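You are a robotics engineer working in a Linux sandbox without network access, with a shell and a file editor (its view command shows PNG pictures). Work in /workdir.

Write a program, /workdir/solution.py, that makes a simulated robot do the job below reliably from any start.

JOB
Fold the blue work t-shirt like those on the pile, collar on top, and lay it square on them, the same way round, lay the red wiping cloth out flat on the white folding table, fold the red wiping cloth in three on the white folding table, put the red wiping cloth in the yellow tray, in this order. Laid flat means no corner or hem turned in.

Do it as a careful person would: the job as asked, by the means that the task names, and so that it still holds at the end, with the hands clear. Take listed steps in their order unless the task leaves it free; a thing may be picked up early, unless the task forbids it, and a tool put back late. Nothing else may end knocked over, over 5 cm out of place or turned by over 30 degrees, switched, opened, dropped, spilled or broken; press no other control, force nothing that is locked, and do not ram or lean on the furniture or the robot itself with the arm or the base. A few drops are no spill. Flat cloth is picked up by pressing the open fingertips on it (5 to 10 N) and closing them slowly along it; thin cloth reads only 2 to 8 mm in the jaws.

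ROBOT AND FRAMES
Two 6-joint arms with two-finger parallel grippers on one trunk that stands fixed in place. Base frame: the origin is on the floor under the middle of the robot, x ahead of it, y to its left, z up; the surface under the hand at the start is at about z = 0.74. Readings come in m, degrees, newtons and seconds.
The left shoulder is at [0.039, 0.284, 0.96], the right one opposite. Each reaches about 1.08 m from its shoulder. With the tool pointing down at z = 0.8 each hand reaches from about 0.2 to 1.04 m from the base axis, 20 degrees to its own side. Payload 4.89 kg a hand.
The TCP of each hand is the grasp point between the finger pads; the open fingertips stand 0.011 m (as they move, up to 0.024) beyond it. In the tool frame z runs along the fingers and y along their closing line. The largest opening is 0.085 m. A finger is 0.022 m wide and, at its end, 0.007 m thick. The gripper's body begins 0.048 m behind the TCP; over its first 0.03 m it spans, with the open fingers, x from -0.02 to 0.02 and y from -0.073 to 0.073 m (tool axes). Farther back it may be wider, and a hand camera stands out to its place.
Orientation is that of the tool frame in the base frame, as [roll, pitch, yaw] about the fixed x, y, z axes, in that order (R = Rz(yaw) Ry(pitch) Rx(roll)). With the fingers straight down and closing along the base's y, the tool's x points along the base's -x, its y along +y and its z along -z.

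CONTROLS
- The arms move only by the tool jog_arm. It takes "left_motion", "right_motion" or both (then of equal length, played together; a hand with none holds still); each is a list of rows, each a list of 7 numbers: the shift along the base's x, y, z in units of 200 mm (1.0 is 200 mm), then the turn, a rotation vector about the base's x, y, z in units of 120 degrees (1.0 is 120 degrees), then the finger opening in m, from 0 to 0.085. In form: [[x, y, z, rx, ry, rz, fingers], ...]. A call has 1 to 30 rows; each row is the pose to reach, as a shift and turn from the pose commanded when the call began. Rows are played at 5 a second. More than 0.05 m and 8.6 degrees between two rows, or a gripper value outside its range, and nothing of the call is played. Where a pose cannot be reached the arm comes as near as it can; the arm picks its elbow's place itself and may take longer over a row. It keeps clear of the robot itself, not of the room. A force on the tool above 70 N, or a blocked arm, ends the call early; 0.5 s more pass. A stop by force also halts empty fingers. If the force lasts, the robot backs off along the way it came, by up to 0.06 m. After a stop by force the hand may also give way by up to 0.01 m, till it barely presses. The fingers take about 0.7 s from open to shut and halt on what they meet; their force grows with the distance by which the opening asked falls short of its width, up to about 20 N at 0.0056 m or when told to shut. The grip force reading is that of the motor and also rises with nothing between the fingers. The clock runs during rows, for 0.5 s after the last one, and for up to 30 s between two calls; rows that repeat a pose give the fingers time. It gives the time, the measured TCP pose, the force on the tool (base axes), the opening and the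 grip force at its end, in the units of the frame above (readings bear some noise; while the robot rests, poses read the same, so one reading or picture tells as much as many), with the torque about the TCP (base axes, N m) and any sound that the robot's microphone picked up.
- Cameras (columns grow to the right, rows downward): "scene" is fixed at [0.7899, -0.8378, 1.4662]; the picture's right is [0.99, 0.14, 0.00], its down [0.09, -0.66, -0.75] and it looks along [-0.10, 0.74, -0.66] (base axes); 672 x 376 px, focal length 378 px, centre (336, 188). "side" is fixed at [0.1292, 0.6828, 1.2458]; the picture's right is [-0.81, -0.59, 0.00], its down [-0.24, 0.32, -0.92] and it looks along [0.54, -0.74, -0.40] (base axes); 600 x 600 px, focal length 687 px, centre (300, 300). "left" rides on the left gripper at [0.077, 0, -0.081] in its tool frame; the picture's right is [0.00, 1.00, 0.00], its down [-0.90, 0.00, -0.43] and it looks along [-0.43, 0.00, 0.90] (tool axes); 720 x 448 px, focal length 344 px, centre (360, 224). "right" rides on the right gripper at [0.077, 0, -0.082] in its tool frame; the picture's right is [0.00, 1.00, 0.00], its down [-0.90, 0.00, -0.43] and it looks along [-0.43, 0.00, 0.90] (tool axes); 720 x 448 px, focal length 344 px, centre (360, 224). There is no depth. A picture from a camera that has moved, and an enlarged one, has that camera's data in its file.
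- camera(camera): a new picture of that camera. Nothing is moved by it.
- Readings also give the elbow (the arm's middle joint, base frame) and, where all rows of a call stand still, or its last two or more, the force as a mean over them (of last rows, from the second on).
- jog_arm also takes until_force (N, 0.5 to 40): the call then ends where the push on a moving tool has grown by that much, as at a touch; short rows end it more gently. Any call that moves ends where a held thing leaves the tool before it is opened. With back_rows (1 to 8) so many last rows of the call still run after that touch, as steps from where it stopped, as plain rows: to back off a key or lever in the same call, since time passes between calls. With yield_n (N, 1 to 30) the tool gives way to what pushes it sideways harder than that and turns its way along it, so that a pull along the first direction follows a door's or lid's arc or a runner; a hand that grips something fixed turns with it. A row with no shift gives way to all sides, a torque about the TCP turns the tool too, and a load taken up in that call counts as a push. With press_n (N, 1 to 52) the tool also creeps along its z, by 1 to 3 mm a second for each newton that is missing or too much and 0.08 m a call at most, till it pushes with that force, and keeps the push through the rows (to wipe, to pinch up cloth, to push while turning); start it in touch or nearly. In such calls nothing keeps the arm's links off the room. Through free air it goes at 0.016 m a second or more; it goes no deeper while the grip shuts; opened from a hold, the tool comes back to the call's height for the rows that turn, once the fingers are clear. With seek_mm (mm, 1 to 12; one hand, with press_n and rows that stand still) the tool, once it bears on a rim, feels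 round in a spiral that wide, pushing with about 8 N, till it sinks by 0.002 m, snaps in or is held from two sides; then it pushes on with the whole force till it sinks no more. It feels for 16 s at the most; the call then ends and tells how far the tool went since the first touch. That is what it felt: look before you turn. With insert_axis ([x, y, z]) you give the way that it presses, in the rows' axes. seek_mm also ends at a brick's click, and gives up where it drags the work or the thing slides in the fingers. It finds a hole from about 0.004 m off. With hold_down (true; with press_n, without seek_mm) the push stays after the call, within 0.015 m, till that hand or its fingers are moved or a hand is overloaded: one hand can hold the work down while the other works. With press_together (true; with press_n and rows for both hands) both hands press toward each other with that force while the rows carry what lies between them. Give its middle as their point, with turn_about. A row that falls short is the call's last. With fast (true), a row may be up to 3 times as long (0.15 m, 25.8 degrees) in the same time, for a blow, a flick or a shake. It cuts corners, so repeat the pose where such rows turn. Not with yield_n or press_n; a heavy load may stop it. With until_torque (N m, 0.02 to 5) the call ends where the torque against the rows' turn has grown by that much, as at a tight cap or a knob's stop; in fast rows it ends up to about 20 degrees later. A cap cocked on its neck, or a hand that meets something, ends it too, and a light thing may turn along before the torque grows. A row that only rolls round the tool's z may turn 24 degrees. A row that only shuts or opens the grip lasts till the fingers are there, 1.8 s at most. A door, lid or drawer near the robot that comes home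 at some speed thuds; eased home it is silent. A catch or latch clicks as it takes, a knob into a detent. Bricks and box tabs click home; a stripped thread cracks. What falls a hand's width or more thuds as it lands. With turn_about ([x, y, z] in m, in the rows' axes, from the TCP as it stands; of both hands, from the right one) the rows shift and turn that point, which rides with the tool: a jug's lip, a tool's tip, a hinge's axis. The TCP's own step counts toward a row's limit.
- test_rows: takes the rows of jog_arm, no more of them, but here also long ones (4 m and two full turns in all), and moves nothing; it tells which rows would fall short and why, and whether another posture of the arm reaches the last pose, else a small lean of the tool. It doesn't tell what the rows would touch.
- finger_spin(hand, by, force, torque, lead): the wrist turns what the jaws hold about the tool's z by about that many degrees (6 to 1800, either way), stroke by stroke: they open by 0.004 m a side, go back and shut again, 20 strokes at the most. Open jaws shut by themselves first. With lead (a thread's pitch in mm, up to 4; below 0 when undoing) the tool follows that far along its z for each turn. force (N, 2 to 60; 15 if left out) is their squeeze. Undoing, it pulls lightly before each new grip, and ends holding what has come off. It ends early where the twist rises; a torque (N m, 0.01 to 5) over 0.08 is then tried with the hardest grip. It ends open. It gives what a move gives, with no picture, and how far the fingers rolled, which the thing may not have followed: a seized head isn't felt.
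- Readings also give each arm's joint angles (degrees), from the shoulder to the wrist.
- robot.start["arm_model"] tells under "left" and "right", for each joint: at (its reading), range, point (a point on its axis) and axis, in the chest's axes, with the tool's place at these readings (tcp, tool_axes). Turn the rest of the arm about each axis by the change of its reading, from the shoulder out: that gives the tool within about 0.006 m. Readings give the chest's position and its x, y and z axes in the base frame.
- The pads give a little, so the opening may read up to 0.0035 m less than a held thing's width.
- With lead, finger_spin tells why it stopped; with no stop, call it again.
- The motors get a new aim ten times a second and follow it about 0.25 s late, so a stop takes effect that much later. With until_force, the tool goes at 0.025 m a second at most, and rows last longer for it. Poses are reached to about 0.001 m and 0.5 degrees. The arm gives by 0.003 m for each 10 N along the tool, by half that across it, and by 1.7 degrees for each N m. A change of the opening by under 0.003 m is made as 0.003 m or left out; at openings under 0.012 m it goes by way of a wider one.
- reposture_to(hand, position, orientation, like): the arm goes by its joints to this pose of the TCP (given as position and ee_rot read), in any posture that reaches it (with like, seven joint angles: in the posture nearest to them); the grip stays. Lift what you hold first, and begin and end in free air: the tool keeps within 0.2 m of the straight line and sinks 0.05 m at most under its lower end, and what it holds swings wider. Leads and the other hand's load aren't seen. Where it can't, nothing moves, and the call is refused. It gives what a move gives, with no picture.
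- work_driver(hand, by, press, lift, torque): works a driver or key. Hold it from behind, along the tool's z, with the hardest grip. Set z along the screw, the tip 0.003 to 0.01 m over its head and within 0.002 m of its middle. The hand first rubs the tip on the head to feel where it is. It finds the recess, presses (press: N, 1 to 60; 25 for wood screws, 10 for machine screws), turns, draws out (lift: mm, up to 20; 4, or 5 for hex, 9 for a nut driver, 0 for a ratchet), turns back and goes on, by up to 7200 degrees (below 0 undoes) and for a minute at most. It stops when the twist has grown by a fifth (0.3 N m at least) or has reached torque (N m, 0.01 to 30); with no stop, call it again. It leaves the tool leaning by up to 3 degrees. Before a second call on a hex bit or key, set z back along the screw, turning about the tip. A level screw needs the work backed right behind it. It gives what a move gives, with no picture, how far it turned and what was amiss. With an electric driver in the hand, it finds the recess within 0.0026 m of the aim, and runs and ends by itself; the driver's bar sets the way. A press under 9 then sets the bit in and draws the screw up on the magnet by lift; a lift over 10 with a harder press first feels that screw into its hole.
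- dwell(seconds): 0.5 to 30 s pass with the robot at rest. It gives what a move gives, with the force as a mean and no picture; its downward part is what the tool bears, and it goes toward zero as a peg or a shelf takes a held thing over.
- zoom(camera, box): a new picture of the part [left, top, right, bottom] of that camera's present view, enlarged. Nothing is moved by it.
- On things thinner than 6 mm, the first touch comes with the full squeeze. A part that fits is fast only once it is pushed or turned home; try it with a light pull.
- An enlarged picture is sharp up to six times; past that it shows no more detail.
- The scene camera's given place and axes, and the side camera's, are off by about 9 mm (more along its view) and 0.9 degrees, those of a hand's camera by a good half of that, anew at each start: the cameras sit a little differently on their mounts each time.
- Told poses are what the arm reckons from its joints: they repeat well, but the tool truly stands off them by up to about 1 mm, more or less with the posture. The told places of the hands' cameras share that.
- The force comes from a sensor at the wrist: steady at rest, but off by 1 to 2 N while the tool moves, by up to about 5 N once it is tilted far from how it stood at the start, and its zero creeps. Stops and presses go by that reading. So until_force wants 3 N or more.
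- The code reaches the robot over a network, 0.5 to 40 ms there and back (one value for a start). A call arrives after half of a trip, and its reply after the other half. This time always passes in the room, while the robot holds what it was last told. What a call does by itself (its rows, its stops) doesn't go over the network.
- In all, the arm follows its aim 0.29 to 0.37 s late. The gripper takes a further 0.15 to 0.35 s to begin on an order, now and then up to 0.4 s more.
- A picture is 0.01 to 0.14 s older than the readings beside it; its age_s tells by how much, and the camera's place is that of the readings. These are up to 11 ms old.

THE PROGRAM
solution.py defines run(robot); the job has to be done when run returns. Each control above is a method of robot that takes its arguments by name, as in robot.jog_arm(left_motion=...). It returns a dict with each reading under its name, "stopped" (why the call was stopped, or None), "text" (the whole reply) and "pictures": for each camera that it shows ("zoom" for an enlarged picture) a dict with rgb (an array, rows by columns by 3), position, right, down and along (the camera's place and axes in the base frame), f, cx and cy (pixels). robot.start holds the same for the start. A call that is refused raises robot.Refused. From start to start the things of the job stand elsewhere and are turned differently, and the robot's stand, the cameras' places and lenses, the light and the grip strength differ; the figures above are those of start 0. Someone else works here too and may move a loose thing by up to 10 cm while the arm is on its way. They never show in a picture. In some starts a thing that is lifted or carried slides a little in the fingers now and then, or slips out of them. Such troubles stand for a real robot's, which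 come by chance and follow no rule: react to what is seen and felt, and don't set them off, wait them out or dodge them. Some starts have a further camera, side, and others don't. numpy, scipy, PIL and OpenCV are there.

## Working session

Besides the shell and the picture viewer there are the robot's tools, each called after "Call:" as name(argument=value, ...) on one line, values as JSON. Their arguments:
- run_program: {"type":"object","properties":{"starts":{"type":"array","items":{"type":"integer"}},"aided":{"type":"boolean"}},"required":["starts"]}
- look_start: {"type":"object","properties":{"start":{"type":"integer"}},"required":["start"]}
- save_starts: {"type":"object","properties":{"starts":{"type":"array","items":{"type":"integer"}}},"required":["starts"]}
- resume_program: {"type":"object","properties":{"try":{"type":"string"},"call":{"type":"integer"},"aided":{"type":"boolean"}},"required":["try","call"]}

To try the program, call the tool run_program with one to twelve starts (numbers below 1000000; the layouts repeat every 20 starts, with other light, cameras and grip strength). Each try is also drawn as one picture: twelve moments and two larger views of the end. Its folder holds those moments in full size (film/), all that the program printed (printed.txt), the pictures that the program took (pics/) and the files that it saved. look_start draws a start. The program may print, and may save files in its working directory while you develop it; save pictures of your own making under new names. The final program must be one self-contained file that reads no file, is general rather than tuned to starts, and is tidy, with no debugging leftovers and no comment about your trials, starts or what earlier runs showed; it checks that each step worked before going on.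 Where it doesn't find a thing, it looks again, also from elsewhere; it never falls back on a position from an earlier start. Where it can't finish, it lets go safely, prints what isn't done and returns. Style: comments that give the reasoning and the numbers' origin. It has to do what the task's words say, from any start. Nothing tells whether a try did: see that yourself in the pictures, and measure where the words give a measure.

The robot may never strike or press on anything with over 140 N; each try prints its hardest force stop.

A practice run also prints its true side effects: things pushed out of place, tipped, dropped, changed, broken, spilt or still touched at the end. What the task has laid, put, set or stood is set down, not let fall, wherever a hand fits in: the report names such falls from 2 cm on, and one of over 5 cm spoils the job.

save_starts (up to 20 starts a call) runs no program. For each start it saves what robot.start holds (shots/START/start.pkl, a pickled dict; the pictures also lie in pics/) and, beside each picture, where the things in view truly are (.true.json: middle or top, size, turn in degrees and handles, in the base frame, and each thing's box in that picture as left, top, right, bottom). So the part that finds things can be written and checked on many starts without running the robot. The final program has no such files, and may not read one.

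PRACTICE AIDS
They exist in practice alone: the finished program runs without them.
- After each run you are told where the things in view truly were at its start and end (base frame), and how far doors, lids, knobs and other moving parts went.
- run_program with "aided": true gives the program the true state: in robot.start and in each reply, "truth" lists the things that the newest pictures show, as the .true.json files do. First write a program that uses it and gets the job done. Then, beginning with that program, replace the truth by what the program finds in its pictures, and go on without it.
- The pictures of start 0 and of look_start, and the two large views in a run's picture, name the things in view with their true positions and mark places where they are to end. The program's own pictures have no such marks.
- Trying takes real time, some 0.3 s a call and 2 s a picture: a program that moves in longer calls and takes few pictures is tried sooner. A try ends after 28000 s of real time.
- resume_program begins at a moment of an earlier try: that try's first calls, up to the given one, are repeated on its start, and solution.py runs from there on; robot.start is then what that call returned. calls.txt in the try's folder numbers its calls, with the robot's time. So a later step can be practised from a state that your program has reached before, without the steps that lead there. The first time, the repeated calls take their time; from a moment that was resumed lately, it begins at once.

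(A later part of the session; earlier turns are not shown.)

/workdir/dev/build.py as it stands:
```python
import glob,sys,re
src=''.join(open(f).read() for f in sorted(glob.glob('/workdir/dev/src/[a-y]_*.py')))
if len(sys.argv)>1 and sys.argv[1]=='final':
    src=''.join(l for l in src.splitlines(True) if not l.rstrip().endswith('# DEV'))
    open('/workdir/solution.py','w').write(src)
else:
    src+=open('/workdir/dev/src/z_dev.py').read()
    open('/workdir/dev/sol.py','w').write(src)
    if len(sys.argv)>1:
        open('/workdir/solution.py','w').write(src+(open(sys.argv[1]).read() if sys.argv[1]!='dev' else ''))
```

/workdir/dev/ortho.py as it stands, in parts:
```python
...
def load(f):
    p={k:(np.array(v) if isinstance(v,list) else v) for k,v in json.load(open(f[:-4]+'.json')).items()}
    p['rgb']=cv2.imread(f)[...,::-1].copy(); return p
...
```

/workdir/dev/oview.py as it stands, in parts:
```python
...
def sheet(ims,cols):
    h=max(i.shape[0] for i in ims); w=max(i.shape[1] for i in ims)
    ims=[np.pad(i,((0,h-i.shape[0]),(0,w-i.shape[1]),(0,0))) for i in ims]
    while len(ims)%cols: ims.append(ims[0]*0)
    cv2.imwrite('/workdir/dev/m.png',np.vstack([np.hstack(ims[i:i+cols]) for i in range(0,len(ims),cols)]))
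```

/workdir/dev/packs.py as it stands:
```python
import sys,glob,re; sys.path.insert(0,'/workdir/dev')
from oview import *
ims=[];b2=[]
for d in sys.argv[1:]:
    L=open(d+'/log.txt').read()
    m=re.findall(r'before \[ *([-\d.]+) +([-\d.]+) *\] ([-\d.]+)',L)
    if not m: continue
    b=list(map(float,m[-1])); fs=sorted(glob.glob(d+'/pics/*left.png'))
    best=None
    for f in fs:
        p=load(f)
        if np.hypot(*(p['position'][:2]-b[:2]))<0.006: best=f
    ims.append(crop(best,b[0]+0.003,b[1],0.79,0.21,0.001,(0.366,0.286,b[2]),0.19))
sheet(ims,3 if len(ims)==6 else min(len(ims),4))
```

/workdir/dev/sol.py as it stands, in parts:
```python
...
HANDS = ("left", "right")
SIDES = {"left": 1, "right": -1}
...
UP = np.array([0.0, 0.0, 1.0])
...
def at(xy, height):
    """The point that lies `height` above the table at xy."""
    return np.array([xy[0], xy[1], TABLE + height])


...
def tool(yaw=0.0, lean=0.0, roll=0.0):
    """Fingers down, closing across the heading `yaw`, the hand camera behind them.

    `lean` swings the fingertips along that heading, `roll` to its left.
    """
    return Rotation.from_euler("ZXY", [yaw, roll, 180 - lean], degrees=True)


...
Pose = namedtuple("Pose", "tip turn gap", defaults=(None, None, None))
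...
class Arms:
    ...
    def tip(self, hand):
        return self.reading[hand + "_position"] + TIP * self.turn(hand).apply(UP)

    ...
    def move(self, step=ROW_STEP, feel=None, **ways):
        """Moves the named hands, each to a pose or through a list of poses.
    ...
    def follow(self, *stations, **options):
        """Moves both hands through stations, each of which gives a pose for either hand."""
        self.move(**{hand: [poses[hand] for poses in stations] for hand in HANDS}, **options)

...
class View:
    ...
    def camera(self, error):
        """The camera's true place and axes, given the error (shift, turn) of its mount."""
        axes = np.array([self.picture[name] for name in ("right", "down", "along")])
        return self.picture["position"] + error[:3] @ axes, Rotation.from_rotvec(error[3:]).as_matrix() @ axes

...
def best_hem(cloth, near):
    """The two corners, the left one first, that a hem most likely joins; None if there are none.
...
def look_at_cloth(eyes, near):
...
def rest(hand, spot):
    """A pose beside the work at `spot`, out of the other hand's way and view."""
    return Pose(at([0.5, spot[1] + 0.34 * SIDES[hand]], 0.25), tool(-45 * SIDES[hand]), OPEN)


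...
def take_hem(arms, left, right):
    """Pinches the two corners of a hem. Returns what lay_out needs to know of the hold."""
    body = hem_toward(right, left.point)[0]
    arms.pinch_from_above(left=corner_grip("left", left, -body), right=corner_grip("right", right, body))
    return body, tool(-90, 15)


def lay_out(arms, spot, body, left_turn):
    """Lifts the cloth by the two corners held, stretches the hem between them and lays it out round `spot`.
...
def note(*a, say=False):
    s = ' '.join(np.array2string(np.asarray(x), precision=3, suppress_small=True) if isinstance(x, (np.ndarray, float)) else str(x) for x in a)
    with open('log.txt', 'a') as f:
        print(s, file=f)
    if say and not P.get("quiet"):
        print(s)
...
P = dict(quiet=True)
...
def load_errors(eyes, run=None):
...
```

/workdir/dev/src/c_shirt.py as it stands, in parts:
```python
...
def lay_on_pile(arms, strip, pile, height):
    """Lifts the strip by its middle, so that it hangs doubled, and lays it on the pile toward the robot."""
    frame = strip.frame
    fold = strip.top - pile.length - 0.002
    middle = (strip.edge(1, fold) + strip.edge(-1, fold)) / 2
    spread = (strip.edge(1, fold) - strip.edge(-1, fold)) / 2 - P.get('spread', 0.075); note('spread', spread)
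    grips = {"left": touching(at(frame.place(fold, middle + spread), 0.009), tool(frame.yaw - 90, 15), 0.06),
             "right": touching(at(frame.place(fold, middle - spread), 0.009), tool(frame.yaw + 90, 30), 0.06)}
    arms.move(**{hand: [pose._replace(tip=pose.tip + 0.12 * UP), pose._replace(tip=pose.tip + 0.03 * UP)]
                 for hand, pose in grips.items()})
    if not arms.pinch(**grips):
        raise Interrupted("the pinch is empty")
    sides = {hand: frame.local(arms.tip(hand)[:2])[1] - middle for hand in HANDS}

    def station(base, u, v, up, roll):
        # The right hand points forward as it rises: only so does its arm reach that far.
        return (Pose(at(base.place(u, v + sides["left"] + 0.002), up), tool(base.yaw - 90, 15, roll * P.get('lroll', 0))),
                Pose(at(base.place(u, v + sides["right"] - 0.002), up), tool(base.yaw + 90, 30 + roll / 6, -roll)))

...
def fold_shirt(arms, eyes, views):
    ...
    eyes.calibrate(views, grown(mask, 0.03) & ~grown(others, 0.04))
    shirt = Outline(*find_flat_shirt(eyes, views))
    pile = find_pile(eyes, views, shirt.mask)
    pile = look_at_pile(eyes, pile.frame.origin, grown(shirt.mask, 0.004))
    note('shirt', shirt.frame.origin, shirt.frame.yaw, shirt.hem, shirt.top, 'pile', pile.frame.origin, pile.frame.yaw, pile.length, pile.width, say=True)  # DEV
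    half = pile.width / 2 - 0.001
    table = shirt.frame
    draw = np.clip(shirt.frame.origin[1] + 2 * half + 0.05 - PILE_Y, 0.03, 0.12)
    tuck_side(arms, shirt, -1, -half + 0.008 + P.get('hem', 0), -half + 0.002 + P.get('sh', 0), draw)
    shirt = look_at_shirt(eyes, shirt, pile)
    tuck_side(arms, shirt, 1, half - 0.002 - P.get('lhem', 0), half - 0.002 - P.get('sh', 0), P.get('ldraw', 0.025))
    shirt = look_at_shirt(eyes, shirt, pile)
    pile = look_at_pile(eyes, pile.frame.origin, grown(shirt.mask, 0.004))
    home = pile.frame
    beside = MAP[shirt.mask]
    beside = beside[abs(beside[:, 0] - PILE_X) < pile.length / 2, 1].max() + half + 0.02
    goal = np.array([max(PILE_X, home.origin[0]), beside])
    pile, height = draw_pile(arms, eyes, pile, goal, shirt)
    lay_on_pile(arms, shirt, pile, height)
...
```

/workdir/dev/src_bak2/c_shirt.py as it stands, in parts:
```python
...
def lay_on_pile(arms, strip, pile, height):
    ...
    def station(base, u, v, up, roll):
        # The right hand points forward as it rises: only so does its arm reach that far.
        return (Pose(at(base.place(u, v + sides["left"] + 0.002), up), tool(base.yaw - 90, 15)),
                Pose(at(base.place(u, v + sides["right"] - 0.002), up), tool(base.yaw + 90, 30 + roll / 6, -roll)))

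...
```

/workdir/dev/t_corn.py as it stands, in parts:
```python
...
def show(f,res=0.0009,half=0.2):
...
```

Call:
run_program(starts=[24,25,26,27,28,29,30,31,32,33,34,35], aided=true)

```text
start 24: the program ran to its end; ended at 127 s after 57 calls; force stops 0; side effects: tee pile was pushed out of place; picture: runs/061_start24/film.png
truly, at the start (base frame, m): blue work t-shirt middle [0.618, 0.16, 0.742], its own corners (two of the hem, then the upper outer ends) [[0.251, 0.409, 0.742], [0.251, -0.089, 0.742], [0.801, -0.202, 0.741], [0.8, 0.522, 0.741]], the middle of its top edge [0.931, 0.16, 0.742], 100% lying open; red wiping cloth middle [0.482, -0.21, 0.757], its own corners [[0.422, -0.155, 0.741], [0.376, -0.246, 0.741], [0.614, -0.257, 0.773], [0.478, -0.1, 0.741]], 33% lying open; white folding table top [0.605, 0.163, 0.74], turned 90.0 degrees; wiper tray top [0.755, -0.345, 0.744], turned -90.0 degrees; yellow tray middle [0.755, -0.345, 0.755], turned -90.0 degrees; green lead middle [0.471, -0.61, 0.743]; green plug middle [0.361, -0.578, 0.747], turned 90.0 degrees
truly, at the end (base frame, m): blue work t-shirt middle [0.498, 0.357, 0.792], its own corners (two of the hem, then the upper outer ends) [[0.645, 0.44, 0.783], [0.661, 0.307, 0.792], [0.58, 0.35, 0.787], [0.583, 0.347, 0.806]], the middle of its top edge [0.677, 0.367, 0.781], 28% lying open; red wiping cloth middle [0.482, -0.21, 0.757], its own corners [[0.422, -0.155, 0.741], [0.376, -0.246, 0.741], [0.614, -0.257, 0.773], [0.478, -0.1, 0.741]], 33% lying open; white folding table top [0.605, 0.163, 0.74], turned 90.0 degrees; wiper tray top [0.755, -0.345, 0.744], turned -90.0 degrees; green plug middle [0.361, -0.578, 0.747], turned 90.0 degrees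; green lead middle [0.471, -0.61, 0.743]

start 25: the program ran to its end; ended at 134 s after 57 calls; force stops 0; side effects: tee pile was pushed out of place; picture: runs/061_start25/film.png
truly, at the start (base frame, m): blue work t-shirt middle [0.618, 0.16, 0.742], its own corners (two of the hem, then the upper outer ends) [[0.251, 0.409, 0.742], [0.251, -0.089, 0.742], [0.801, -0.202, 0.741], [0.8, 0.522, 0.741]], the middle of its top edge [0.931, 0.16, 0.742], 100% lying open; red wiping cloth middle [0.482, -0.21, 0.757], its own corners [[0.422, -0.155, 0.741], [0.376, -0.246, 0.741], [0.614, -0.257, 0.773], [0.478, -0.1, 0.741]], 33% lying open; white folding table top [0.605, 0.163, 0.74], turned 90.0 degrees; wiper tray top [0.755, -0.345, 0.744], turned -90.0 degrees; yellow tray middle [0.755, -0.345, 0.755], turned -90.0 degrees; green lead middle [0.471, -0.61, 0.743]; folded blue t-shirt middle [0.434, 0.584, 0.769], turned -88.0 degrees; folded blue t-shirt middle [0.44, 0.59, 0.75], turned -91.0 degrees; green plug middle [0.361, -0.578, 0.747], turned 90.0 degrees
truly, at the end (base frame, m): blue work t-shirt middle [0.496, 0.362, 0.793], its own corners (two of the hem, then the upper outer ends) [[0.63, 0.428, 0.788], [0.653, 0.324, 0.787], [0.57, 0.352, 0.784], [0.58, 0.344, 0.799]], the middle of its top edge [0.672, 0.39, 0.781], 27% lying open; red wiping cloth middle [0.482, -0.21, 0.757], its own corners [[0.422, -0.155, 0.741], [0.376, -0.246, 0.741], [0.614, -0.257, 0.773], [0.478, -0.1, 0.741]], 33% lying open; white folding table top [0.605, 0.163, 0.74], turned 90.0 degrees; wiper tray top [0.755, -0.345, 0.744], turned -90.0 degrees; green plug middle [0.361, -0.578, 0.747], turned 90.0 degrees; green lead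 middle [0.471, -0.61, 0.743]

start 26: the program ran to its end; ended at 121 s after 50 calls; force stops 0; side effects: tee pile was pushed out of place; picture: runs/061_start26/film.png
truly, at the start (base frame, m): blue work t-shirt middle [0.618, 0.16, 0.742], its own corners (two of the hem, then the upper outer ends) [[0.251, 0.409, 0.742], [0.251, -0.089, 0.742], [0.8, -0.202, 0.741], [0.8, 0.522, 0.741]], the middle of its top edge [0.932, 0.16, 0.742], 100% lying open; red wiping cloth middle [0.481, -0.21, 0.757], its own corners [[0.422, -0.155, 0.741], [0.376, -0.246, 0.741], [0.612, -0.251, 0.773], [0.479, -0.102, 0.741]], 33% lying open; white folding table top [0.605, 0.162, 0.74], turned 90.0 degrees; wiper tray top [0.776, -0.336, 0.744], turned -89.0 degrees; yellow tray middle [0.776, -0.336, 0.755], turned -89.0 degrees; green lead middle [0.471, -0.61, 0.743]
truly, at the end (base frame, m): blue work t-shirt middle [0.491, 0.378, 0.792], its own corners (two of the hem, then the upper outer ends) [[0.631, 0.425, 0.787], [0.636, 0.352, 0.789], [0.566, 0.382, 0.792], [0.574, 0.335, 0.801]], the middle of its top edge [0.669, 0.39, 0.781], 27% lying open; red wiping cloth middle [0.481, -0.21, 0.757], its own corners [[0.422, -0.155, 0.741], [0.376, -0.246, 0.741], [0.612, -0.251, 0.773], [0.479, -0.102, 0.741]], 33% lying open; white folding table top [0.605, 0.162, 0.74], turned 90.0 degrees; wiper tray top [0.776, -0.336, 0.744], turned -89.0 degrees; green plug middle [0.361, -0.578, 0.747], turned 90.0 degrees; green lead middle [0.471, -0.61, 0.743]

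start 27: the program ran to its end; ended at 121 s after 50 calls; force stops 0; side effects: tee pile was pushed out of place; picture: runs/061_start27/film.png
truly, at the start (base frame, m): blue work t-shirt middle [0.618, 0.21, 0.742], its own corners (two of the hem, then the upper outer ends) [[0.251, 0.459, 0.742], [0.251, -0.039, 0.742], [0.8, -0.152, 0.741], [0.8, 0.572, 0.741]], the middle of its top edge [0.932, 0.21, 0.742], 100% lying open; red wiping cloth middle [0.482, -0.16, 0.757], its own corners [[0.422, -0.105, 0.741], [0.376, -0.196, 0.741], [0.614, -0.207, 0.773], [0.478, -0.05, 0.741]], 33% lying open; white folding table top [0.605, 0.212, 0.74], turned 90.0 degrees; wiper tray top [0.755, -0.295, 0.744], turned -90.0 degrees; yellow tray middle [0.755, -0.295, 0.755], turned -90.0 degrees
truly, at the end (base frame, m): blue work t-shirt middle [0.492, 0.417, 0.793], its own corners (two of the hem, then the upper outer ends) [[0.637, 0.517, 0.784], [0.636, 0.388, 0.791], [0.573, 0.418, 0.788], [0.576, 0.401, 0.804]], the middle of its top edge [0.667, 0.435, 0.781], 27% lying open; red wiping cloth middle [0.482, -0.16, 0.757], its own corners [[0.422, -0.105, 0.741], [0.376, -0.196, 0.741], [0.614, -0.207, 0.773], [0.478, -0.05, 0.741]], 33% lying open; white folding table top [0.605, 0.212, 0.74], turned 90.0 degrees; wiper tray top [0.755, -0.295, 0.744], turned -90.0 degrees; green plug middle [0.361, -0.528, 0.747], turned 90.0 degrees; green lead middle [0.471, -0.56, 0.743]; green plug middle [0.361, -0.592, 0.747], turned 90.0 degrees

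start 28: the program ran to its end; ended at 119 s after 50 calls; force stops 0; side effects: tee pile was pushed out of place; picture: runs/061_start28/film.png
truly, at the start (base frame, m): blue work t-shirt middle [0.618, 0.06, 0.742], its own corners (two of the hem, then the upper outer ends) [[0.251, 0.309, 0.742], [0.251, -0.189, 0.742], [0.801, -0.302, 0.741], [0.8, 0.422, 0.741]], the middle of its top edge [0.931, 0.06, 0.742], 100% lying open; red wiping cloth middle [0.482, -0.31, 0.757], its own corners [[0.422, -0.255, 0.741], [0.376, -0.346, 0.741], [0.614, -0.357, 0.773], [0.478, -0.2, 0.741]], 33% lying open; white folding table top [0.605, 0.063, 0.74], turned 90.0 degrees; wiper tray top [0.755, -0.445, 0.744], turned -90.0 degrees; yellow tray middle [0.755, -0.445, 0.755], turned -90.0 degrees; green plug middle [0.361, -0.678, 0.747], turned 90.0 degrees; green lead middle [0.471, -0.71, 0.743]
truly, at the end (base frame, m): blue work t-shirt middle [0.496, 0.362, 0.793], its own corners (two of the hem, then the upper outer ends) [[0.64, 0.453, 0.787], [0.656, 0.284, 0.786], [0.574, 0.38, 0.784], [0.592, 0.363, 0.797]], the middle of its top edge [0.669, 0.371, 0.781], 28% lying open; red wiping cloth middle [0.482, -0.31, 0.757], its own corners [[0.422, -0.255, 0.741], [0.376, -0.346, 0.741], [0.614, -0.357, 0.773], [0.478, -0.2, 0.741]], 33% lying open; white folding table top [0.605, 0.063, 0.74], turned 90.0 degrees; wiper tray top [0.755, -0.445, 0.744], turned -90.0 degrees

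start 29: the program ran to its end; ended at 121 s after 50 calls; force stops 0; side effects: tee pile was pushed out of place; picture: runs/061_start29/film.png
truly, at the start (base frame, m): blue work t-shirt middle [0.568, 0.11, 0.742], its own corners (two of the hem, then the upper outer ends) [[0.201, 0.359, 0.742], [0.201, -0.139, 0.742], [0.751, -0.252, 0.741], [0.75, 0.472, 0.741]], the middle of its top edge [0.881, 0.11, 0.742], 100% lying open; red wiping cloth middle [0.433, -0.259, 0.756], its own corners [[0.372, -0.206, 0.741], [0.326, -0.296, 0.741], [0.564, -0.299, 0.741], [0.429, -0.152, 0.741]], 34% lying open; white folding table top [0.555, 0.113, 0.74], turned 90.0 degrees; wiper tray top [0.762, -0.474, 0.744], turned 5.0 degrees; yellow tray middle [0.762, -0.474, 0.755], turned 5.0 degrees; green lead middle [0.421, -0.66, 0.743]; green plug middle [0.311, -0.628, 0.747], turned 90.0 degrees
truly, at the end (base frame, m): blue work t-shirt middle [0.491, 0.374, 0.792], its own corners (two of the hem, then the upper outer ends) [[0.623, 0.452, 0.783], [0.633, 0.35, 0.794], [0.566, 0.399, 0.785], [0.581, 0.348, 0.81]], the middle of its top edge [0.673, 0.37, 0.781], 29% lying open; red wiping cloth middle [0.433, -0.259, 0.756], its own corners [[0.372, -0.206, 0.741], [0.326, -0.296, 0.741], [0.564, -0.299, 0.741], [0.429, -0.152, 0.741]], 34% lying open; white folding table top [0.555, 0.113, 0.74], turned 90.0 degrees; wiper tray top [0.762, -0.474, 0.744], turned 5.0 degrees; green plug middle [0.311, -0.628, 0.747], turned 90.0 degrees

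start 30: the program ran to its end; ended at 119 s after 50 calls; force stops 0; side effects: tee pile was pushed out of place; picture: runs/061_start30/film.png
truly, at the start (base frame, m): blue work t-shirt middle [0.668, 0.16, 0.742], its own corners (two of the hem, then the upper outer ends) [[0.301, 0.409, 0.742], [0.301, -0.089, 0.742], [0.85, -0.202, 0.741], [0.85, 0.522, 0.741]], the middle of its top edge [0.982, 0.16, 0.742], 100% lying open; red wiping cloth middle [0.532, -0.21, 0.757], its own corners [[0.472, -0.155, 0.741], [0.426, -0.246, 0.741], [0.664, -0.257, 0.773], [0.528, -0.1, 0.741]], 33% lying open; white folding table top [0.655, 0.162, 0.74], turned 90.0 degrees; wiper tray top [0.805, -0.345, 0.744], turned -90.0 degrees; yellow tray middle [0.805, -0.345, 0.755], turned -90.0 degrees; green lead middle [0.521, -0.61, 0.743]; green plug middle [0.411, -0.578, 0.747], turned 90.0 degrees; green plug middle [0.411, -0.642, 0.747], turned 90.0 degrees
truly, at the end (base frame, m): blue work t-shirt middle [0.496, 0.378, 0.792], its own corners (two of the hem, then the upper outer ends) [[0.639, 0.469, 0.79], [0.653, 0.344, 0.792], [0.575, 0.358, 0.786], [0.575, 0.363, 0.804]], the middle of its top edge [0.675, 0.384, 0.781], 29% lying open; red wiping cloth middle [0.532, -0.21, 0.757], its own corners [[0.472, -0.155, 0.741], [0.426, -0.246, 0.741], [0.664, -0.257, 0.773], [0.528, -0.1, 0.741]], 33% lying open; white folding table top [0.655, 0.162, 0.74], turned 90.0 degrees; wiper tray top [0.805, -0.345, 0.744], turned -90.0 degrees; green plug middle [0.411, -0.578, 0.747], turned 90.0 degrees

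start 31: the program ran to its end; ended at 122 s after 50 calls; force stops 0; side effects: tee pile was pushed out of place; picture: runs/061_start31/film.png
truly, at the start (base frame, m): blue work t-shirt middle [0.568, 0.16, 0.742], its own corners (two of the hem, then the upper outer ends) [[0.201, 0.409, 0.742], [0.201, -0.089, 0.742], [0.75, -0.202, 0.741], [0.75, 0.522, 0.741]], the middle of its top edge [0.882, 0.16, 0.742], 100% lying open; red wiping cloth middle [0.433, -0.21, 0.756], its own corners [[0.372, -0.156, 0.741], [0.326, -0.246, 0.741], [0.564, -0.249, 0.741], [0.429, -0.102, 0.741]], 34% lying open; white folding table top [0.555, 0.162, 0.74], turned 90.0 degrees; wiper tray top [0.735, -0.417, 0.744], turned -94.0 degrees; yellow tray middle [0.735, -0.417, 0.755], turned -94.0 degrees
truly, at the end (base frame, m): blue work t-shirt middle [0.493, 0.36, 0.791], its own corners (two of the hem, then the upper outer ends) [[0.634, 0.442, 0.785], [0.666, 0.305, 0.784], [0.562, 0.395, 0.787], [0.573, 0.368, 0.798]], the middle of its top edge [0.668, 0.382, 0.781], 29% lying open; red wiping cloth middle [0.433, -0.21, 0.756], its own corners [[0.372, -0.156, 0.741], [0.326, -0.246, 0.741], [0.564, -0.249, 0.741], [0.429, -0.102, 0.741]], 34% lying open; white folding table top [0.555, 0.162, 0.74], turned 90.0 degrees; wiper tray top [0.735, -0.417, 0.744], turned -94.0 degrees; green plug middle [0.311, -0.578, 0.747], turned 90.0 degrees; green lead middle [0.421, -0.61, 0.743]

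start 32: the program ran to its end; ended at 130 s after 58 calls; force stops 0; side effects: tee pile was pushed out of place; picture: runs/061_start32/film.png
truly, at the start (base frame, m): blue work t-shirt middle [0.718, 0.21, 0.742], its own corners (two of the hem, then the upper outer ends) [[0.351, 0.459, 0.742], [0.351, -0.039, 0.742], [0.9, -0.152, 0.741], [0.9, 0.572, 0.741]], the middle of its top edge [1.032, 0.21, 0.742], 100% lying open; red wiping cloth middle [0.582, -0.16, 0.757], its own corners [[0.522, -0.105, 0.741], [0.476, -0.196, 0.741], [0.714, -0.207, 0.773], [0.578, -0.05, 0.741]], 33% lying open; white folding table top [0.705, 0.212, 0.74], turned 90.0 degrees; wiper tray top [0.855, -0.295, 0.744], turned -90.0 degrees; yellow tray middle [0.855, -0.295, 0.755], turned -90.0 degrees; green plug middle [0.461, -0.528, 0.747], turned 90.0 degrees; green lead middle [0.571, -0.56, 0.743]
truly, at the end (base frame, m): blue work t-shirt middle [0.515, 0.434, 0.793], its own corners (two of the hem, then the upper outer ends) [[0.65, 0.476, 0.791], [0.665, 0.405, 0.791], [0.584, 0.437, 0.795], [0.607, 0.439, 0.809]], the middle of its top edge [0.695, 0.445, 0.781], 28% lying open; red wiping cloth middle [0.582, -0.16, 0.757], its own corners [[0.522, -0.105, 0.741], [0.476, -0.196, 0.741], [0.714, -0.207, 0.773], [0.578, -0.05, 0.741]], 33% lying open; white folding table top [0.705, 0.212, 0.74], turned 90.0 degrees; wiper tray top [0.855, -0.295, 0.744], turned -90.0 degrees; green plug middle [0.461, -0.528, 0.747], turned 90.0 degrees; green plug middle [0.461, -0.592, 0.747], turned 90.0 degrees; green lead middle [0.571, -0.56, 0.743]

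start 33: the program ran to its end; ended at 125 s after 57 calls; force stops 0; side effects: tee pile was pushed out of place; picture: runs/061_start33/film.png
truly, at the start (base frame, m): blue work t-shirt middle [0.568, 0.11, 0.742], its own corners (two of the hem, then the upper outer ends) [[0.201, 0.359, 0.742], [0.201, -0.139, 0.742], [0.751, -0.252, 0.741], [0.75, 0.472, 0.741]], the middle of its top edge [0.881, 0.11, 0.742], 100% lying open; red wiping cloth middle [0.433, -0.259, 0.756], its own corners [[0.372, -0.206, 0.741], [0.326, -0.296, 0.741], [0.564, -0.299, 0.741], [0.429, -0.152, 0.741]], 34% lying open; white folding table top [0.555, 0.113, 0.74], turned 90.0 degrees; wiper tray top [0.774, -0.465, 0.744], turned -177.0 degrees; yellow tray middle [0.774, -0.465, 0.755], turned -177.0 degrees; green lead middle [0.421, -0.66, 0.743]; green plug middle [0.311, -0.628, 0.747], turned 90.0 degrees
truly, at the end (base frame, m): blue work t-shirt middle [0.494, 0.359, 0.793], its own corners (two of the hem, then the upper outer ends) [[0.622, 0.4, 0.794], [0.648, 0.329, 0.788], [0.568, 0.365, 0.788], [0.574, 0.321, 0.801]], the middle of its top edge [0.672, 0.377, 0.781], 28% lying open; red wiping cloth middle [0.433, -0.259, 0.756], its own corners [[0.372, -0.206, 0.741], [0.326, -0.296, 0.741], [0.564, -0.299, 0.741], [0.429, -0.152, 0.741]], 34% lying open; white folding table top [0.555, 0.113, 0.74], turned 90.0 degrees; wiper tray top [0.774, -0.465, 0.744], turned -177.0 degrees; green plug middle [0.311, -0.628, 0.747], turned 90.0 degrees

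start 34: the program ran to its end; ended at 118 s after 50 calls; force stops 0; side effects: tee pile was pushed out of place; picture: runs/061_start34/film.png
truly, at the start (base frame, m): blue work t-shirt middle [0.718, 0.16, 0.742], its own corners (two of the hem, then the upper outer ends) [[0.351, 0.409, 0.742], [0.351, -0.089, 0.742], [0.901, -0.202, 0.741], [0.9, 0.522, 0.741]], the middle of its top edge [1.031, 0.16, 0.742], 100% lying open; red wiping cloth middle [0.583, -0.209, 0.756], its own corners [[0.522, -0.156, 0.741], [0.476, -0.246, 0.741], [0.714, -0.249, 0.741], [0.579, -0.102, 0.741]], 34% lying open; white folding table top [0.705, 0.163, 0.74], turned 90.0 degrees; wiper tray top [0.883, -0.418, 0.744], turned 87.0 degrees; green plug middle [0.461, -0.578, 0.747], turned 90.0 degrees; green lead middle [0.571, -0.61, 0.743]; yellow tray middle [0.883, -0.418, 0.755], turned 87.0 degrees
truly, at the end (base frame, m): blue work t-shirt middle [0.533, 0.425, 0.792], its own corners (two of the hem, then the upper outer ends) [[0.684, 0.49, 0.784], [0.681, 0.364, 0.787], [0.603, 0.455, 0.789], [0.614, 0.384, 0.792]], the middle of its top edge [0.712, 0.422, 0.781], 28% lying open; red wiping cloth middle [0.583, -0.209, 0.756], its own corners [[0.522, -0.156, 0.741], [0.476, -0.246, 0.741], [0.714, -0.249, 0.741], [0.579, -0.102, 0.741]], 34% lying open; white folding table top [0.705, 0.163, 0.74], turned 90.0 degrees; wiper tray top [0.883, -0.418, 0.744], turned 87.0 degrees; green plug middle [0.461, -0.578, 0.747], turned 90.0 degrees

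start 35: the program ran to its end; ended at 137 s after 57 calls; force stops 0; side effects: tee pile was pushed out of place; picture: runs/061_start35/film.png
truly, at the start (base frame, m): blue work t-shirt middle [0.668, 0.21, 0.742], its own corners (two of the hem, then the upper outer ends) [[0.301, 0.459, 0.742], [0.301, -0.039, 0.742], [0.851, -0.152, 0.741], [0.85, 0.572, 0.741]], the middle of its top edge [0.981, 0.21, 0.742], 100% lying open; red wiping cloth middle [0.533, -0.159, 0.756], its own corners [[0.472, -0.106, 0.741], [0.426, -0.196, 0.741], [0.664, -0.199, 0.741], [0.529, -0.052, 0.741]], 34% lying open; white folding table top [0.655, 0.213, 0.74], turned 90.0 degrees; wiper tray top [0.847, -0.373, 0.744], turned 18.0 degrees; green lead middle [0.521, -0.56, 0.743]; green plug middle [0.411, -0.528, 0.747], turned 90.0 degrees; yellow tray middle [0.847, -0.373, 0.755], turned 18.0 degrees; green plug middle [0.411, -0.592, 0.747], turned 90.0 degrees
truly, at the end (base frame, m): blue work t-shirt middle [0.496, 0.421, 0.792], its own corners (two of the hem, then the upper outer ends) [[0.635, 0.499, 0.784], [0.643, 0.367, 0.787], [0.585, 0.406, 0.784], [0.58, 0.423, 0.8]], the middle of its top edge [0.673, 0.435, 0.781], 29% lying open; red wiping cloth middle [0.533, -0.159, 0.756], its own corners [[0.472, -0.106, 0.741], [0.426, -0.196, 0.741], [0.664, -0.199, 0.741], [0.529, -0.052, 0.741]], 34% lying open; white folding table top [0.655, 0.213, 0.74], turned 90.0 degrees; wiper tray top [0.847, -0.373, 0.744], turned 18.0 degrees; green plug middle [0.411, -0.528, 0.747], turned 90.0 degrees; green plug middle [0.411, -0.592, 0.747], turned 90.0 degrees; green lead middle [0.521, -0.56, 0.743]
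```

```bash
cd /workdir; python3 dev/build.py; D=$(grep -H "^variant" runs/061_*/log.txt | sed 's/\/log.txt:variant//' | sort -k2,2 -s | cut -d' ' -f1); python3 dev/meas.py $D; python3 dev/packs.py $D
```

```text
061_start28 ('0', '0.073') strip [294 280 274 268 278] gaps 0.0073 0.0068 | L 131 132 139 142 142 R 134 137 143 148 153 u -181 177
061_start32 ('0', '0.073') strip [300 286 276 274 284] gaps 0.0064 0.0087 | L 135 135 134 139 140 R 137 138 142 143 145 u -186 178
061_start35 ('0', '0.073') strip [306 294 288 276 284] gaps 0.0068 0.0072 | L 131 140 140 145 145 R 138 139 144 150 151 u -186 175
061_start24 ('1', '0.073') strip [284 277 276 278 285] gaps 0.0071 0.0068 | L 129 134 141 144 136 R 136 134 144 147 149 u -188 177
061_start25 ('1', '0.073') strip [288 276 272 268 284] gaps 0.0070 0.0074 | L 132 134 136 140 138 R 132 131 133 138 140 u -182 181
061_start31 ('1', '0.073') strip [284 278 278 276 286] gaps 0.0081 0.0072 | L 137 138 143 143 142 R 137 142 146 152 153 u -185 178
061_start26 ('2', '0.078') strip [294 284 278 266 280] gaps 0.0073 0.0073 | L 137 134 131 132 131 R 133 131 136 140 144 u -180 181
061_start29 ('2', '0.078') strip [294 280 276 274 286] gaps 0.0071 0.0077 | L 133 132 142 144 135 R 138 141 146 151 156 u -184 185
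061_start30 ('2', '0.078') strip [298 286 276 274 282] gaps 0.0080 0.0084 | L 134 137 143 145 142 R 138 136 143 151 151 u -183 178
061_start27 ('3', '0.078') strip [278 278 274 272 286] gaps 0.0068 0.0060 | L 134 134 140 139 138 R 130 131 134 138 139 u -182 178
061_start33 ('3', '0.078') strip [294 285 278 270 282] gaps 0.0059 0.0073 | L 136 137 141 144 145 R 137 136 137 141 141 u -185 179
061_start34 ('3', '0.078') strip [280 278 278 270 276] gaps 0.0072 0.0080 | L 134 133 135 135 135 R 132 134 146 150 148 u -187 180
```

View /workdir/dev/m.png

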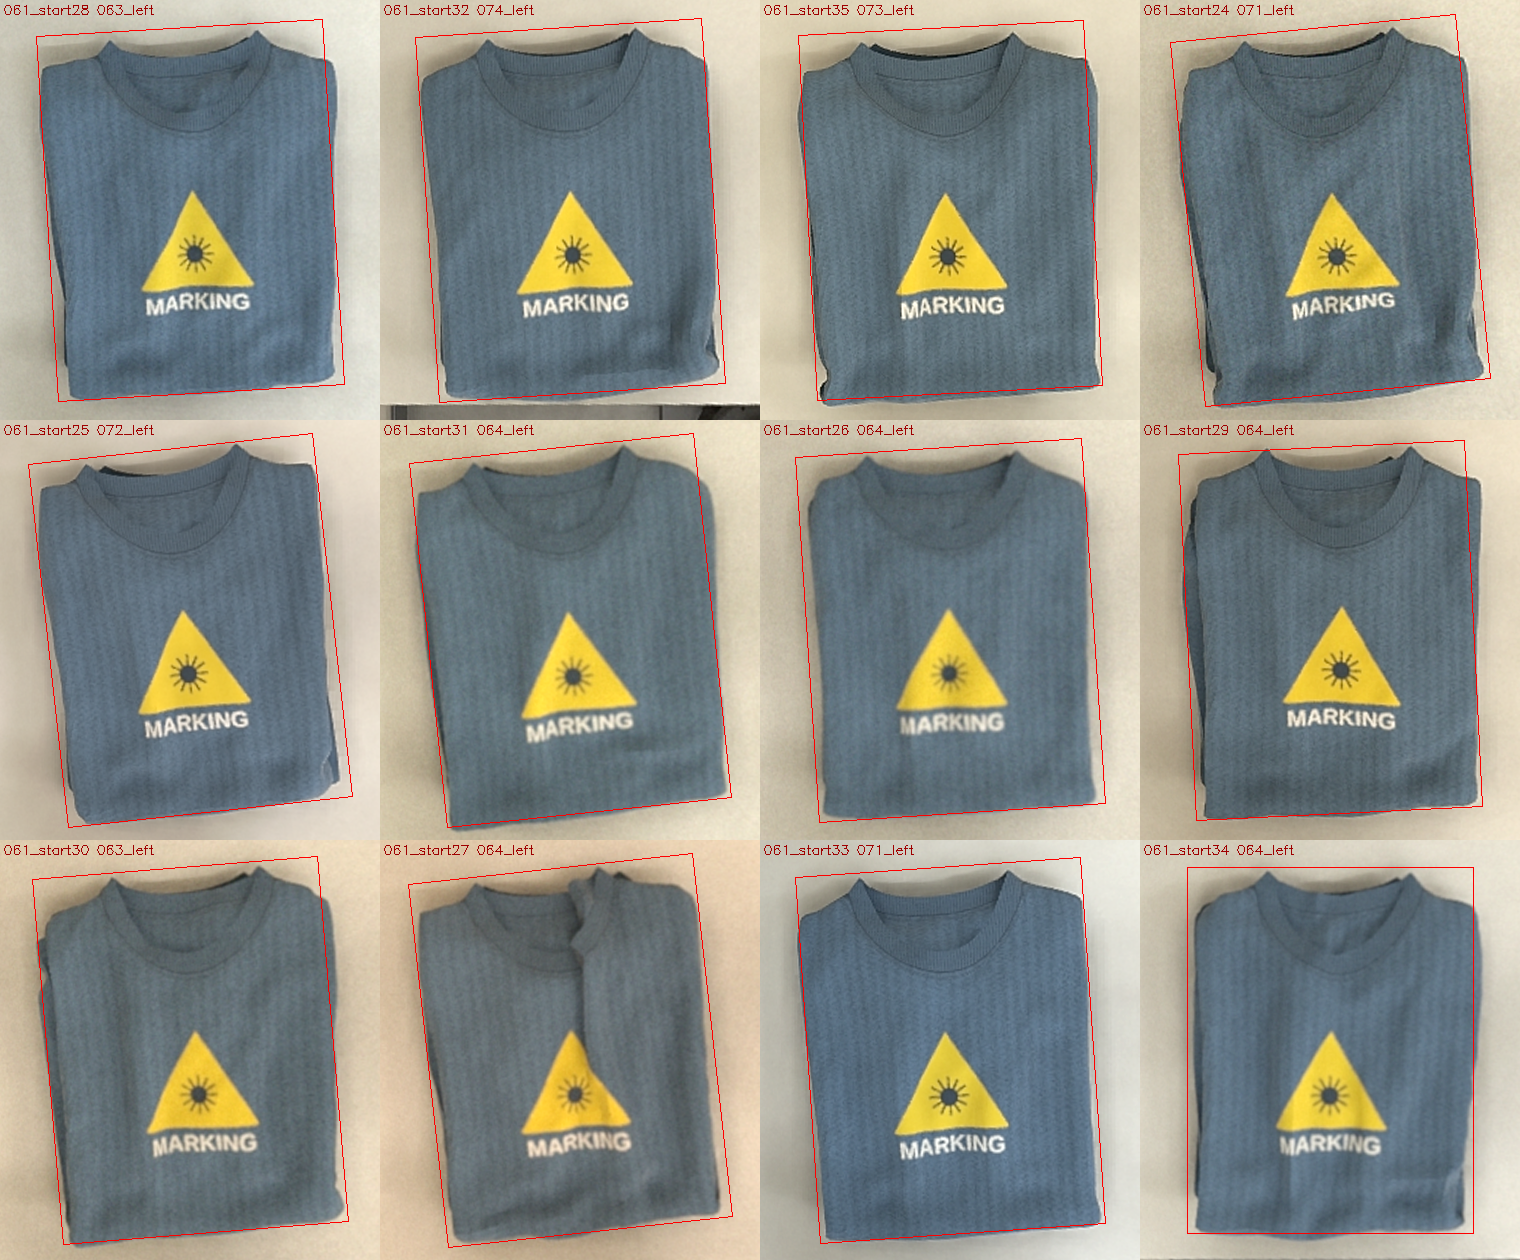

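```bash
cd /workdir
python3 - <<'E'
p='dev/src/c_shirt.py'; s=open(p).read()
s=s.replace("/ 2 - P.get('spread', 0.075); note('spread', spread)","/ 2 - 0.071")
s=s.replace("-half + 0.008 + P.get('hem', 0), -half + 0.002 + P.get('sh', 0), draw)","-half + 0.002, -half + 0.007, draw)")
s=s.replace("half - 0.002 - P.get('lhem', 0), half - 0.002 - P.get('sh', 0), P.get('ldraw', 0.025))","half + 0.002, half - 0.005, 0.02)")
s=s.replace("tool(base.yaw - 90, 15, roll * P.get('lroll', 0))),","tool(base.yaw - 90, 15)),")
open(p,'w').write(s)
E
grep -n "P.get" dev/src/*.py; cat dev/cl.sh; bash dev/cl.sh runs/057_start107 | cut -c1-200; cat dev/e9.py; cat dev/t_corn.py
```

```text
dev/src/c_shirt.py:243:    if P.get('stop'): return  # DEV
dev/src/z_dev.py:9:    if say and not P.get("quiet"):
for d in "$@"; do echo "$d: $(grep -h '^cloth\|^apart\|^smooth\|^trouble\|^gaps' $d/log.txt | sed -E 's/^cloth .*area 0\.0([0-9]+) box [-0-9.]+ 0(\.[0-9]+) 0(\.[0-9]+) fill 0(\.[0-9]+) shade 0?([0-9.]+).*/[\1 \2x\3 f\4 s\5]/; s/^apart 0(\.[0-9]+) body (-?)1./L\2\1/; s/^smooth/S/; s/^(trouble.{40}).*/\1/' | tr '\n' ' ')"; done
runs/057_start107: [241 .19x.2 f.634 s.72] [342 .246x.156 f.889 s.80] [342 .246x.156 f.892 s.81] trouble no second corner could be taken [353 .254x.183 f.761 s.79] trouble a pinch stayed empty [362 .2
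def close(eyes, hand, point, yaw):
    eyes.look(**{hand: Pose(at(point - 0.04 * heading(yaw), 0.03), tool(yaw, 50), OPEN)})
    eyes.arms.robot.zoom(camera=hand, box=[200, 60, 520, 260])
    eyes.arms.move(**{hand: Pose(eyes.arms.tip(hand) + 0.1 * UP)})
@guarded
def run(arms, eyes):
    load_errors(eyes); P['quiet'] = False
    spot = np.array([0.55, 0.06])
    box = look_at_cloth(eyes, np.array([0.52, 0.05])).box
    arms.robot.zoom(camera='right', box=[220, 20, 560, 260])
    close(eyes, 'right', box.frame.place(-box.length / 2 + 0.02, -box.width / 2), 80)
    arms.move(right=rest('right', spot))
    close(eyes, 'left', box.frame.place(box.length / 2 - 0.01, box.width / 2), -80)
    close(eyes, 'left', box.frame.place(-box.length / 2 + 0.02, box.width / 2), -80)
import sys,glob; sys.path.insert(0,'/workdir/dev')
from oview import *
import sol
class E: pass
def show(f,res=0.0009,half=0.2):
    p=load(f); h=f[:-4].split('_')[-1]; v=sol.View(h,p); e=E(); e.error={k:np.array(x) for k,x in errs(f).items()}
    o=sol.outline_of(e,v,'red',0.003); c=(o.max(0)+o.min(0))/2
    im=crop(f,c[0],c[1],0.743,half,res)
    px=lambda q:(int(round((half-(q[1]-c[1]))/res)),int(round((half-(q[0]-c[0]))/res)))
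    for i,k in enumerate(sol.corners_of(o)):
        cv2.line(im,px(k.point),px(k.point+0.03*k.inward),(0,255,0),1)
        q=px(k.point-0.012*k.inward)
        cv2.putText(im,'%.1f'%k.doubt,(max(0,q[0]-10),q[1]+4),0,0.38,(120,0,0),1)
    cs=sol.corners_of(o); sol.note=lambda *a,**k:print(f[-30:],*a)
    pr=sol.best_hem(sol.Cloth(None,None,len(o)/1000,cs,1),c)
    if pr: cv2.line(im,px(pr[0].point),px(pr[1].point),(255,255,0),1)
    return im
if __name__=='__main__':
    sheet([show(f,float(sys.argv[2]),float(sys.argv[3])) for f in sys.argv[4:]],int(sys.argv[1]))
```

```bash
cd /workdir; bash dev/cl.sh runs/057_start* | cut -c6-; python3 dev/build.py; cat > dev/seq.py <<'E'
"""seq.py COLS RES HALF run [first [last]]: the cloth's looks of a run in order"""
import sys,glob; sys.path.insert(0,'/workdir/dev')
from t_corn import *
import io,contextlib
ims=[]
for a in sys.argv[4:]:
    d,*r=a.split(':'); got=[]
    for f in sorted(glob.glob('/workdir/runs/'+d+'/pics/*right.png')):
        p=load(f)
        if abs(p['position'][2]-1.28)<0.004 and not f.endswith('000_right.png'): got.append(f)
    got=[f for f in got if (not r or int(r[0])<=int(f.split('/')[-1][:3])<=int(r[1]))]
    for f in got:
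        try:
            with contextlib.redirect_stdout(io.StringIO()): ims.append(show(f,float(sys.argv[2]),float(sys.argv[3])))
        except Exception as e: pass
sheet(ims,int(sys.argv[1]))
E
python3 dev/seq.py 5 0.0012 0.19 057_start107:90:400
```

```text
057_start106: [238 .191x.19 f.656 s.72] [346 .167x.254 f.815 s.72] [349 .253x.166 f.83 s.71] trouble no second corner could be taken [360 .263x.178 f.766 s.76] L.175 [413 .168x.286 f.859 s.89] L-.25 [687 .256x.291 f.922 s.82] S [752 .264x.292 f.975 s.92] [286 .1x.298 f.958 s.79] [286 .1x.297 f.964 s.79] gaps 0.002 0.013 gaps 0.007 0.005 gaps 0.015 0.014 [219 .3x.087 f.839 s.77] 
057_start107: [241 .19x.2 f.634 s.72] [342 .246x.156 f.889 s.80] [342 .246x.156 f.892 s.81] trouble no second corner could be taken [353 .254x.183 f.761 s.79] trouble a pinch stayed empty [362 .265x.17 f.804 s.76] [285 .14x.323 f.631 s.76] L-.25 [342 .161x.361 f.59 s.75] L.197 [639 .267x.263 f.912 s.80] S [751 .295x.263 f.967 s.93] L-.22 [669 .268x.264 f.944 s.85] S [698 .277x.264 f.954 s.90] L.219 [644 .255x.265 f.953 s.81] S [698 .276x.265 f.955 s.88] L-.219 [603 .244x.266 f.929 s.71] S [698 .274x.266 f.958 s.87] L.227 [639 .257x.266 f.935 s.79] S [698 .274x.265 f.962 s.89] L-.22 [607 .242x.266 f.942 s.76] 
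057_start110: [244 .189x.201 f.641 s.69] [346 .164x.25 f.845 s.77] [349 .165x.255 f.833 s.77] L-.2 [723 .29x.263 f.949 s.93] S [756 .297x.263 f.97 s.95] [250 .097x.268 f.962 s.69] [250 .097x.27 f.957 s.69] gaps 0.01 0.006 gaps 0.011 0.008 [232 .266x.099 f.876 s.72] 
057_start112: [244 .19x.2 f.64 s.68] [351 .162x.252 f.86 s.76] [354 .162x.255 f.857 s.77] L.243 [453 .197x.29 f.791 s.78] L-.25 [725 .259x.29 f.965 s.88] [279 .099x.297 f.95 s.83] [279 .099x.297 f.949 s.83] gaps 0.007 0.009 gaps 0.009 0.009 [226 .3x.088 f.859 s.73] 
057_start113: [246 .193x.19 f.669 s.70] L-.185 [665 .293x.248 f.917 s.82] S [682 .295x.248 f.931 s.83] L.199 [681 .279x.264 f.924 s.86] S [754 .293x.264 f.973 s.92] [281 .111x.265 f.955 s.78] [281 .111x.265 f.955 s.79] gaps 0.007 0.004 gaps 0.005 0.004 gaps 0.007 0.013 [262 .11x.262 f.911 s.73] 
057_start114: [247 .198x.185 f.673 s.73] L-.188 [587 .261x.263 f.856 s.91] L.217 [732 .288x.264 f.961 s.88] [282 .11x.268 f.958 s.82] [283 .11x.268 f.957 s.82] gaps 0.008 0.008 [266 .263x.105 f.962 s.82] 
```

View /workdir/dev/m.png

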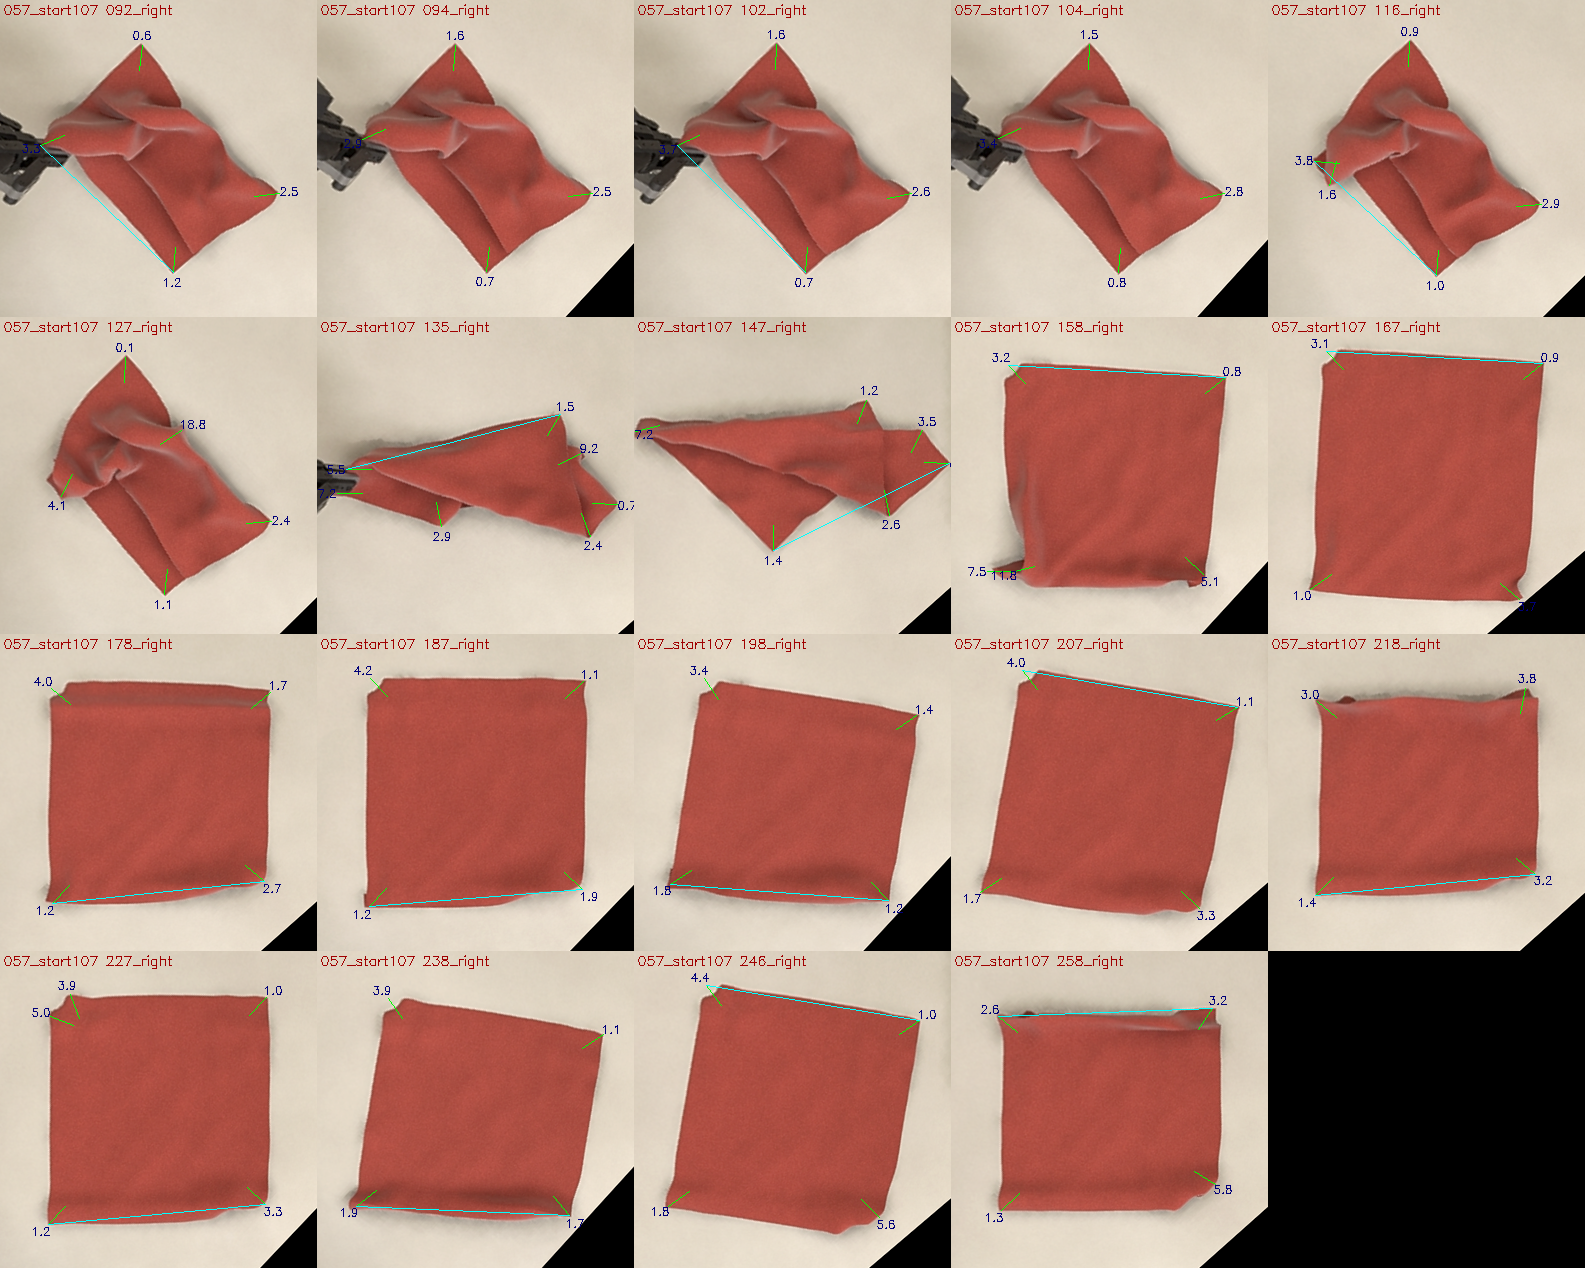

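```bash
cd /workdir; cat > dev/e11.py <<'E'

def peek(arms, p, half=0.1):
    pic = arms.robot.camera(camera='scene')['pictures']['scene']
    d = np.array([pic['right'], pic['down'], pic['along']]) @ (np.array(p) - pic['position'])
    x, y, h = pic['cx'] + pic['f'] * d[0] / d[2], pic['cy'] + pic['f'] * d[1] / d[2], pic['f'] * half / d[2]
    arms.robot.zoom(camera='scene', box=[int(x - 1.5 * h), int(y - h), int(x + 1.5 * h), int(y + h)])
@guarded
def run(arms, eyes):
    load_errors(eyes); P['quiet'] = False
    spot = np.array([0.55, 0.06])
    cloth = look_at_cloth(eyes, np.array([0.52, 0.05]))
    pair = best_hem(cloth, cloth.box.frame.origin + [0.14, 0])
    body, turn = take_hem(arms, *pair)
    turns = {"left": turn, "right": tool(90, 15)}
    def station(ahead, up, apart):
        return {hand: Pose(at(spot + [body * ahead, side * apart / 2], up), turns[hand]) for hand, side in SIDES.items()}
    apart = np.linalg.norm((arms.tip("left") - arms.tip("right"))[:2])
    arms.follow({hand: Pose(arms.tip(hand) + 0.1 * UP) for hand in HANDS}, station(0.05, 0.36, apart))
    arms.robot.dwell(seconds=1)
    peek(arms, at(spot + [body * 0.05, 0], 0.12), 0.12)
    rows = [[0, 0, 0.45, 0, 0, 0, 0], [0, 0, -0.1, 0, 0, 0, 0], [0, 0, 0.45, 0, 0, 0, 0], [0, 0, -0.1, 0, 0, 0, 0]] + [[0] * 7] * 2
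    rows = [[x, 0, z, 0, 0, 0, 0] for x, z in ((0.3, 0.1), (-0.3, 0), (0.3, 0.1), (-0.3, 0), (0.3, 0.1), (-0.3, 0), (0, 0), (0, 0))]
    r = arms.robot.jog_arm(left_motion=rows, right_motion=rows, fast=True); print(r['stopped'], r['clock'] - arms.reading['clock']); arms.reading = r
    peek(arms, at(spot + [body * 0.05, 0], 0.12), 0.12)
    arms.robot.dwell(seconds=2)
    peek(arms, at(spot + [body * 0.05, 0], 0.12), 0.12)
    lay_out(arms, spot, body, turn)
    arms.move(left=rest('left', spot))
    cloth = look_at_cloth(eyes, spot)
E
python3 dev/build.py dev/e11.py
```

```text
(no output)
```

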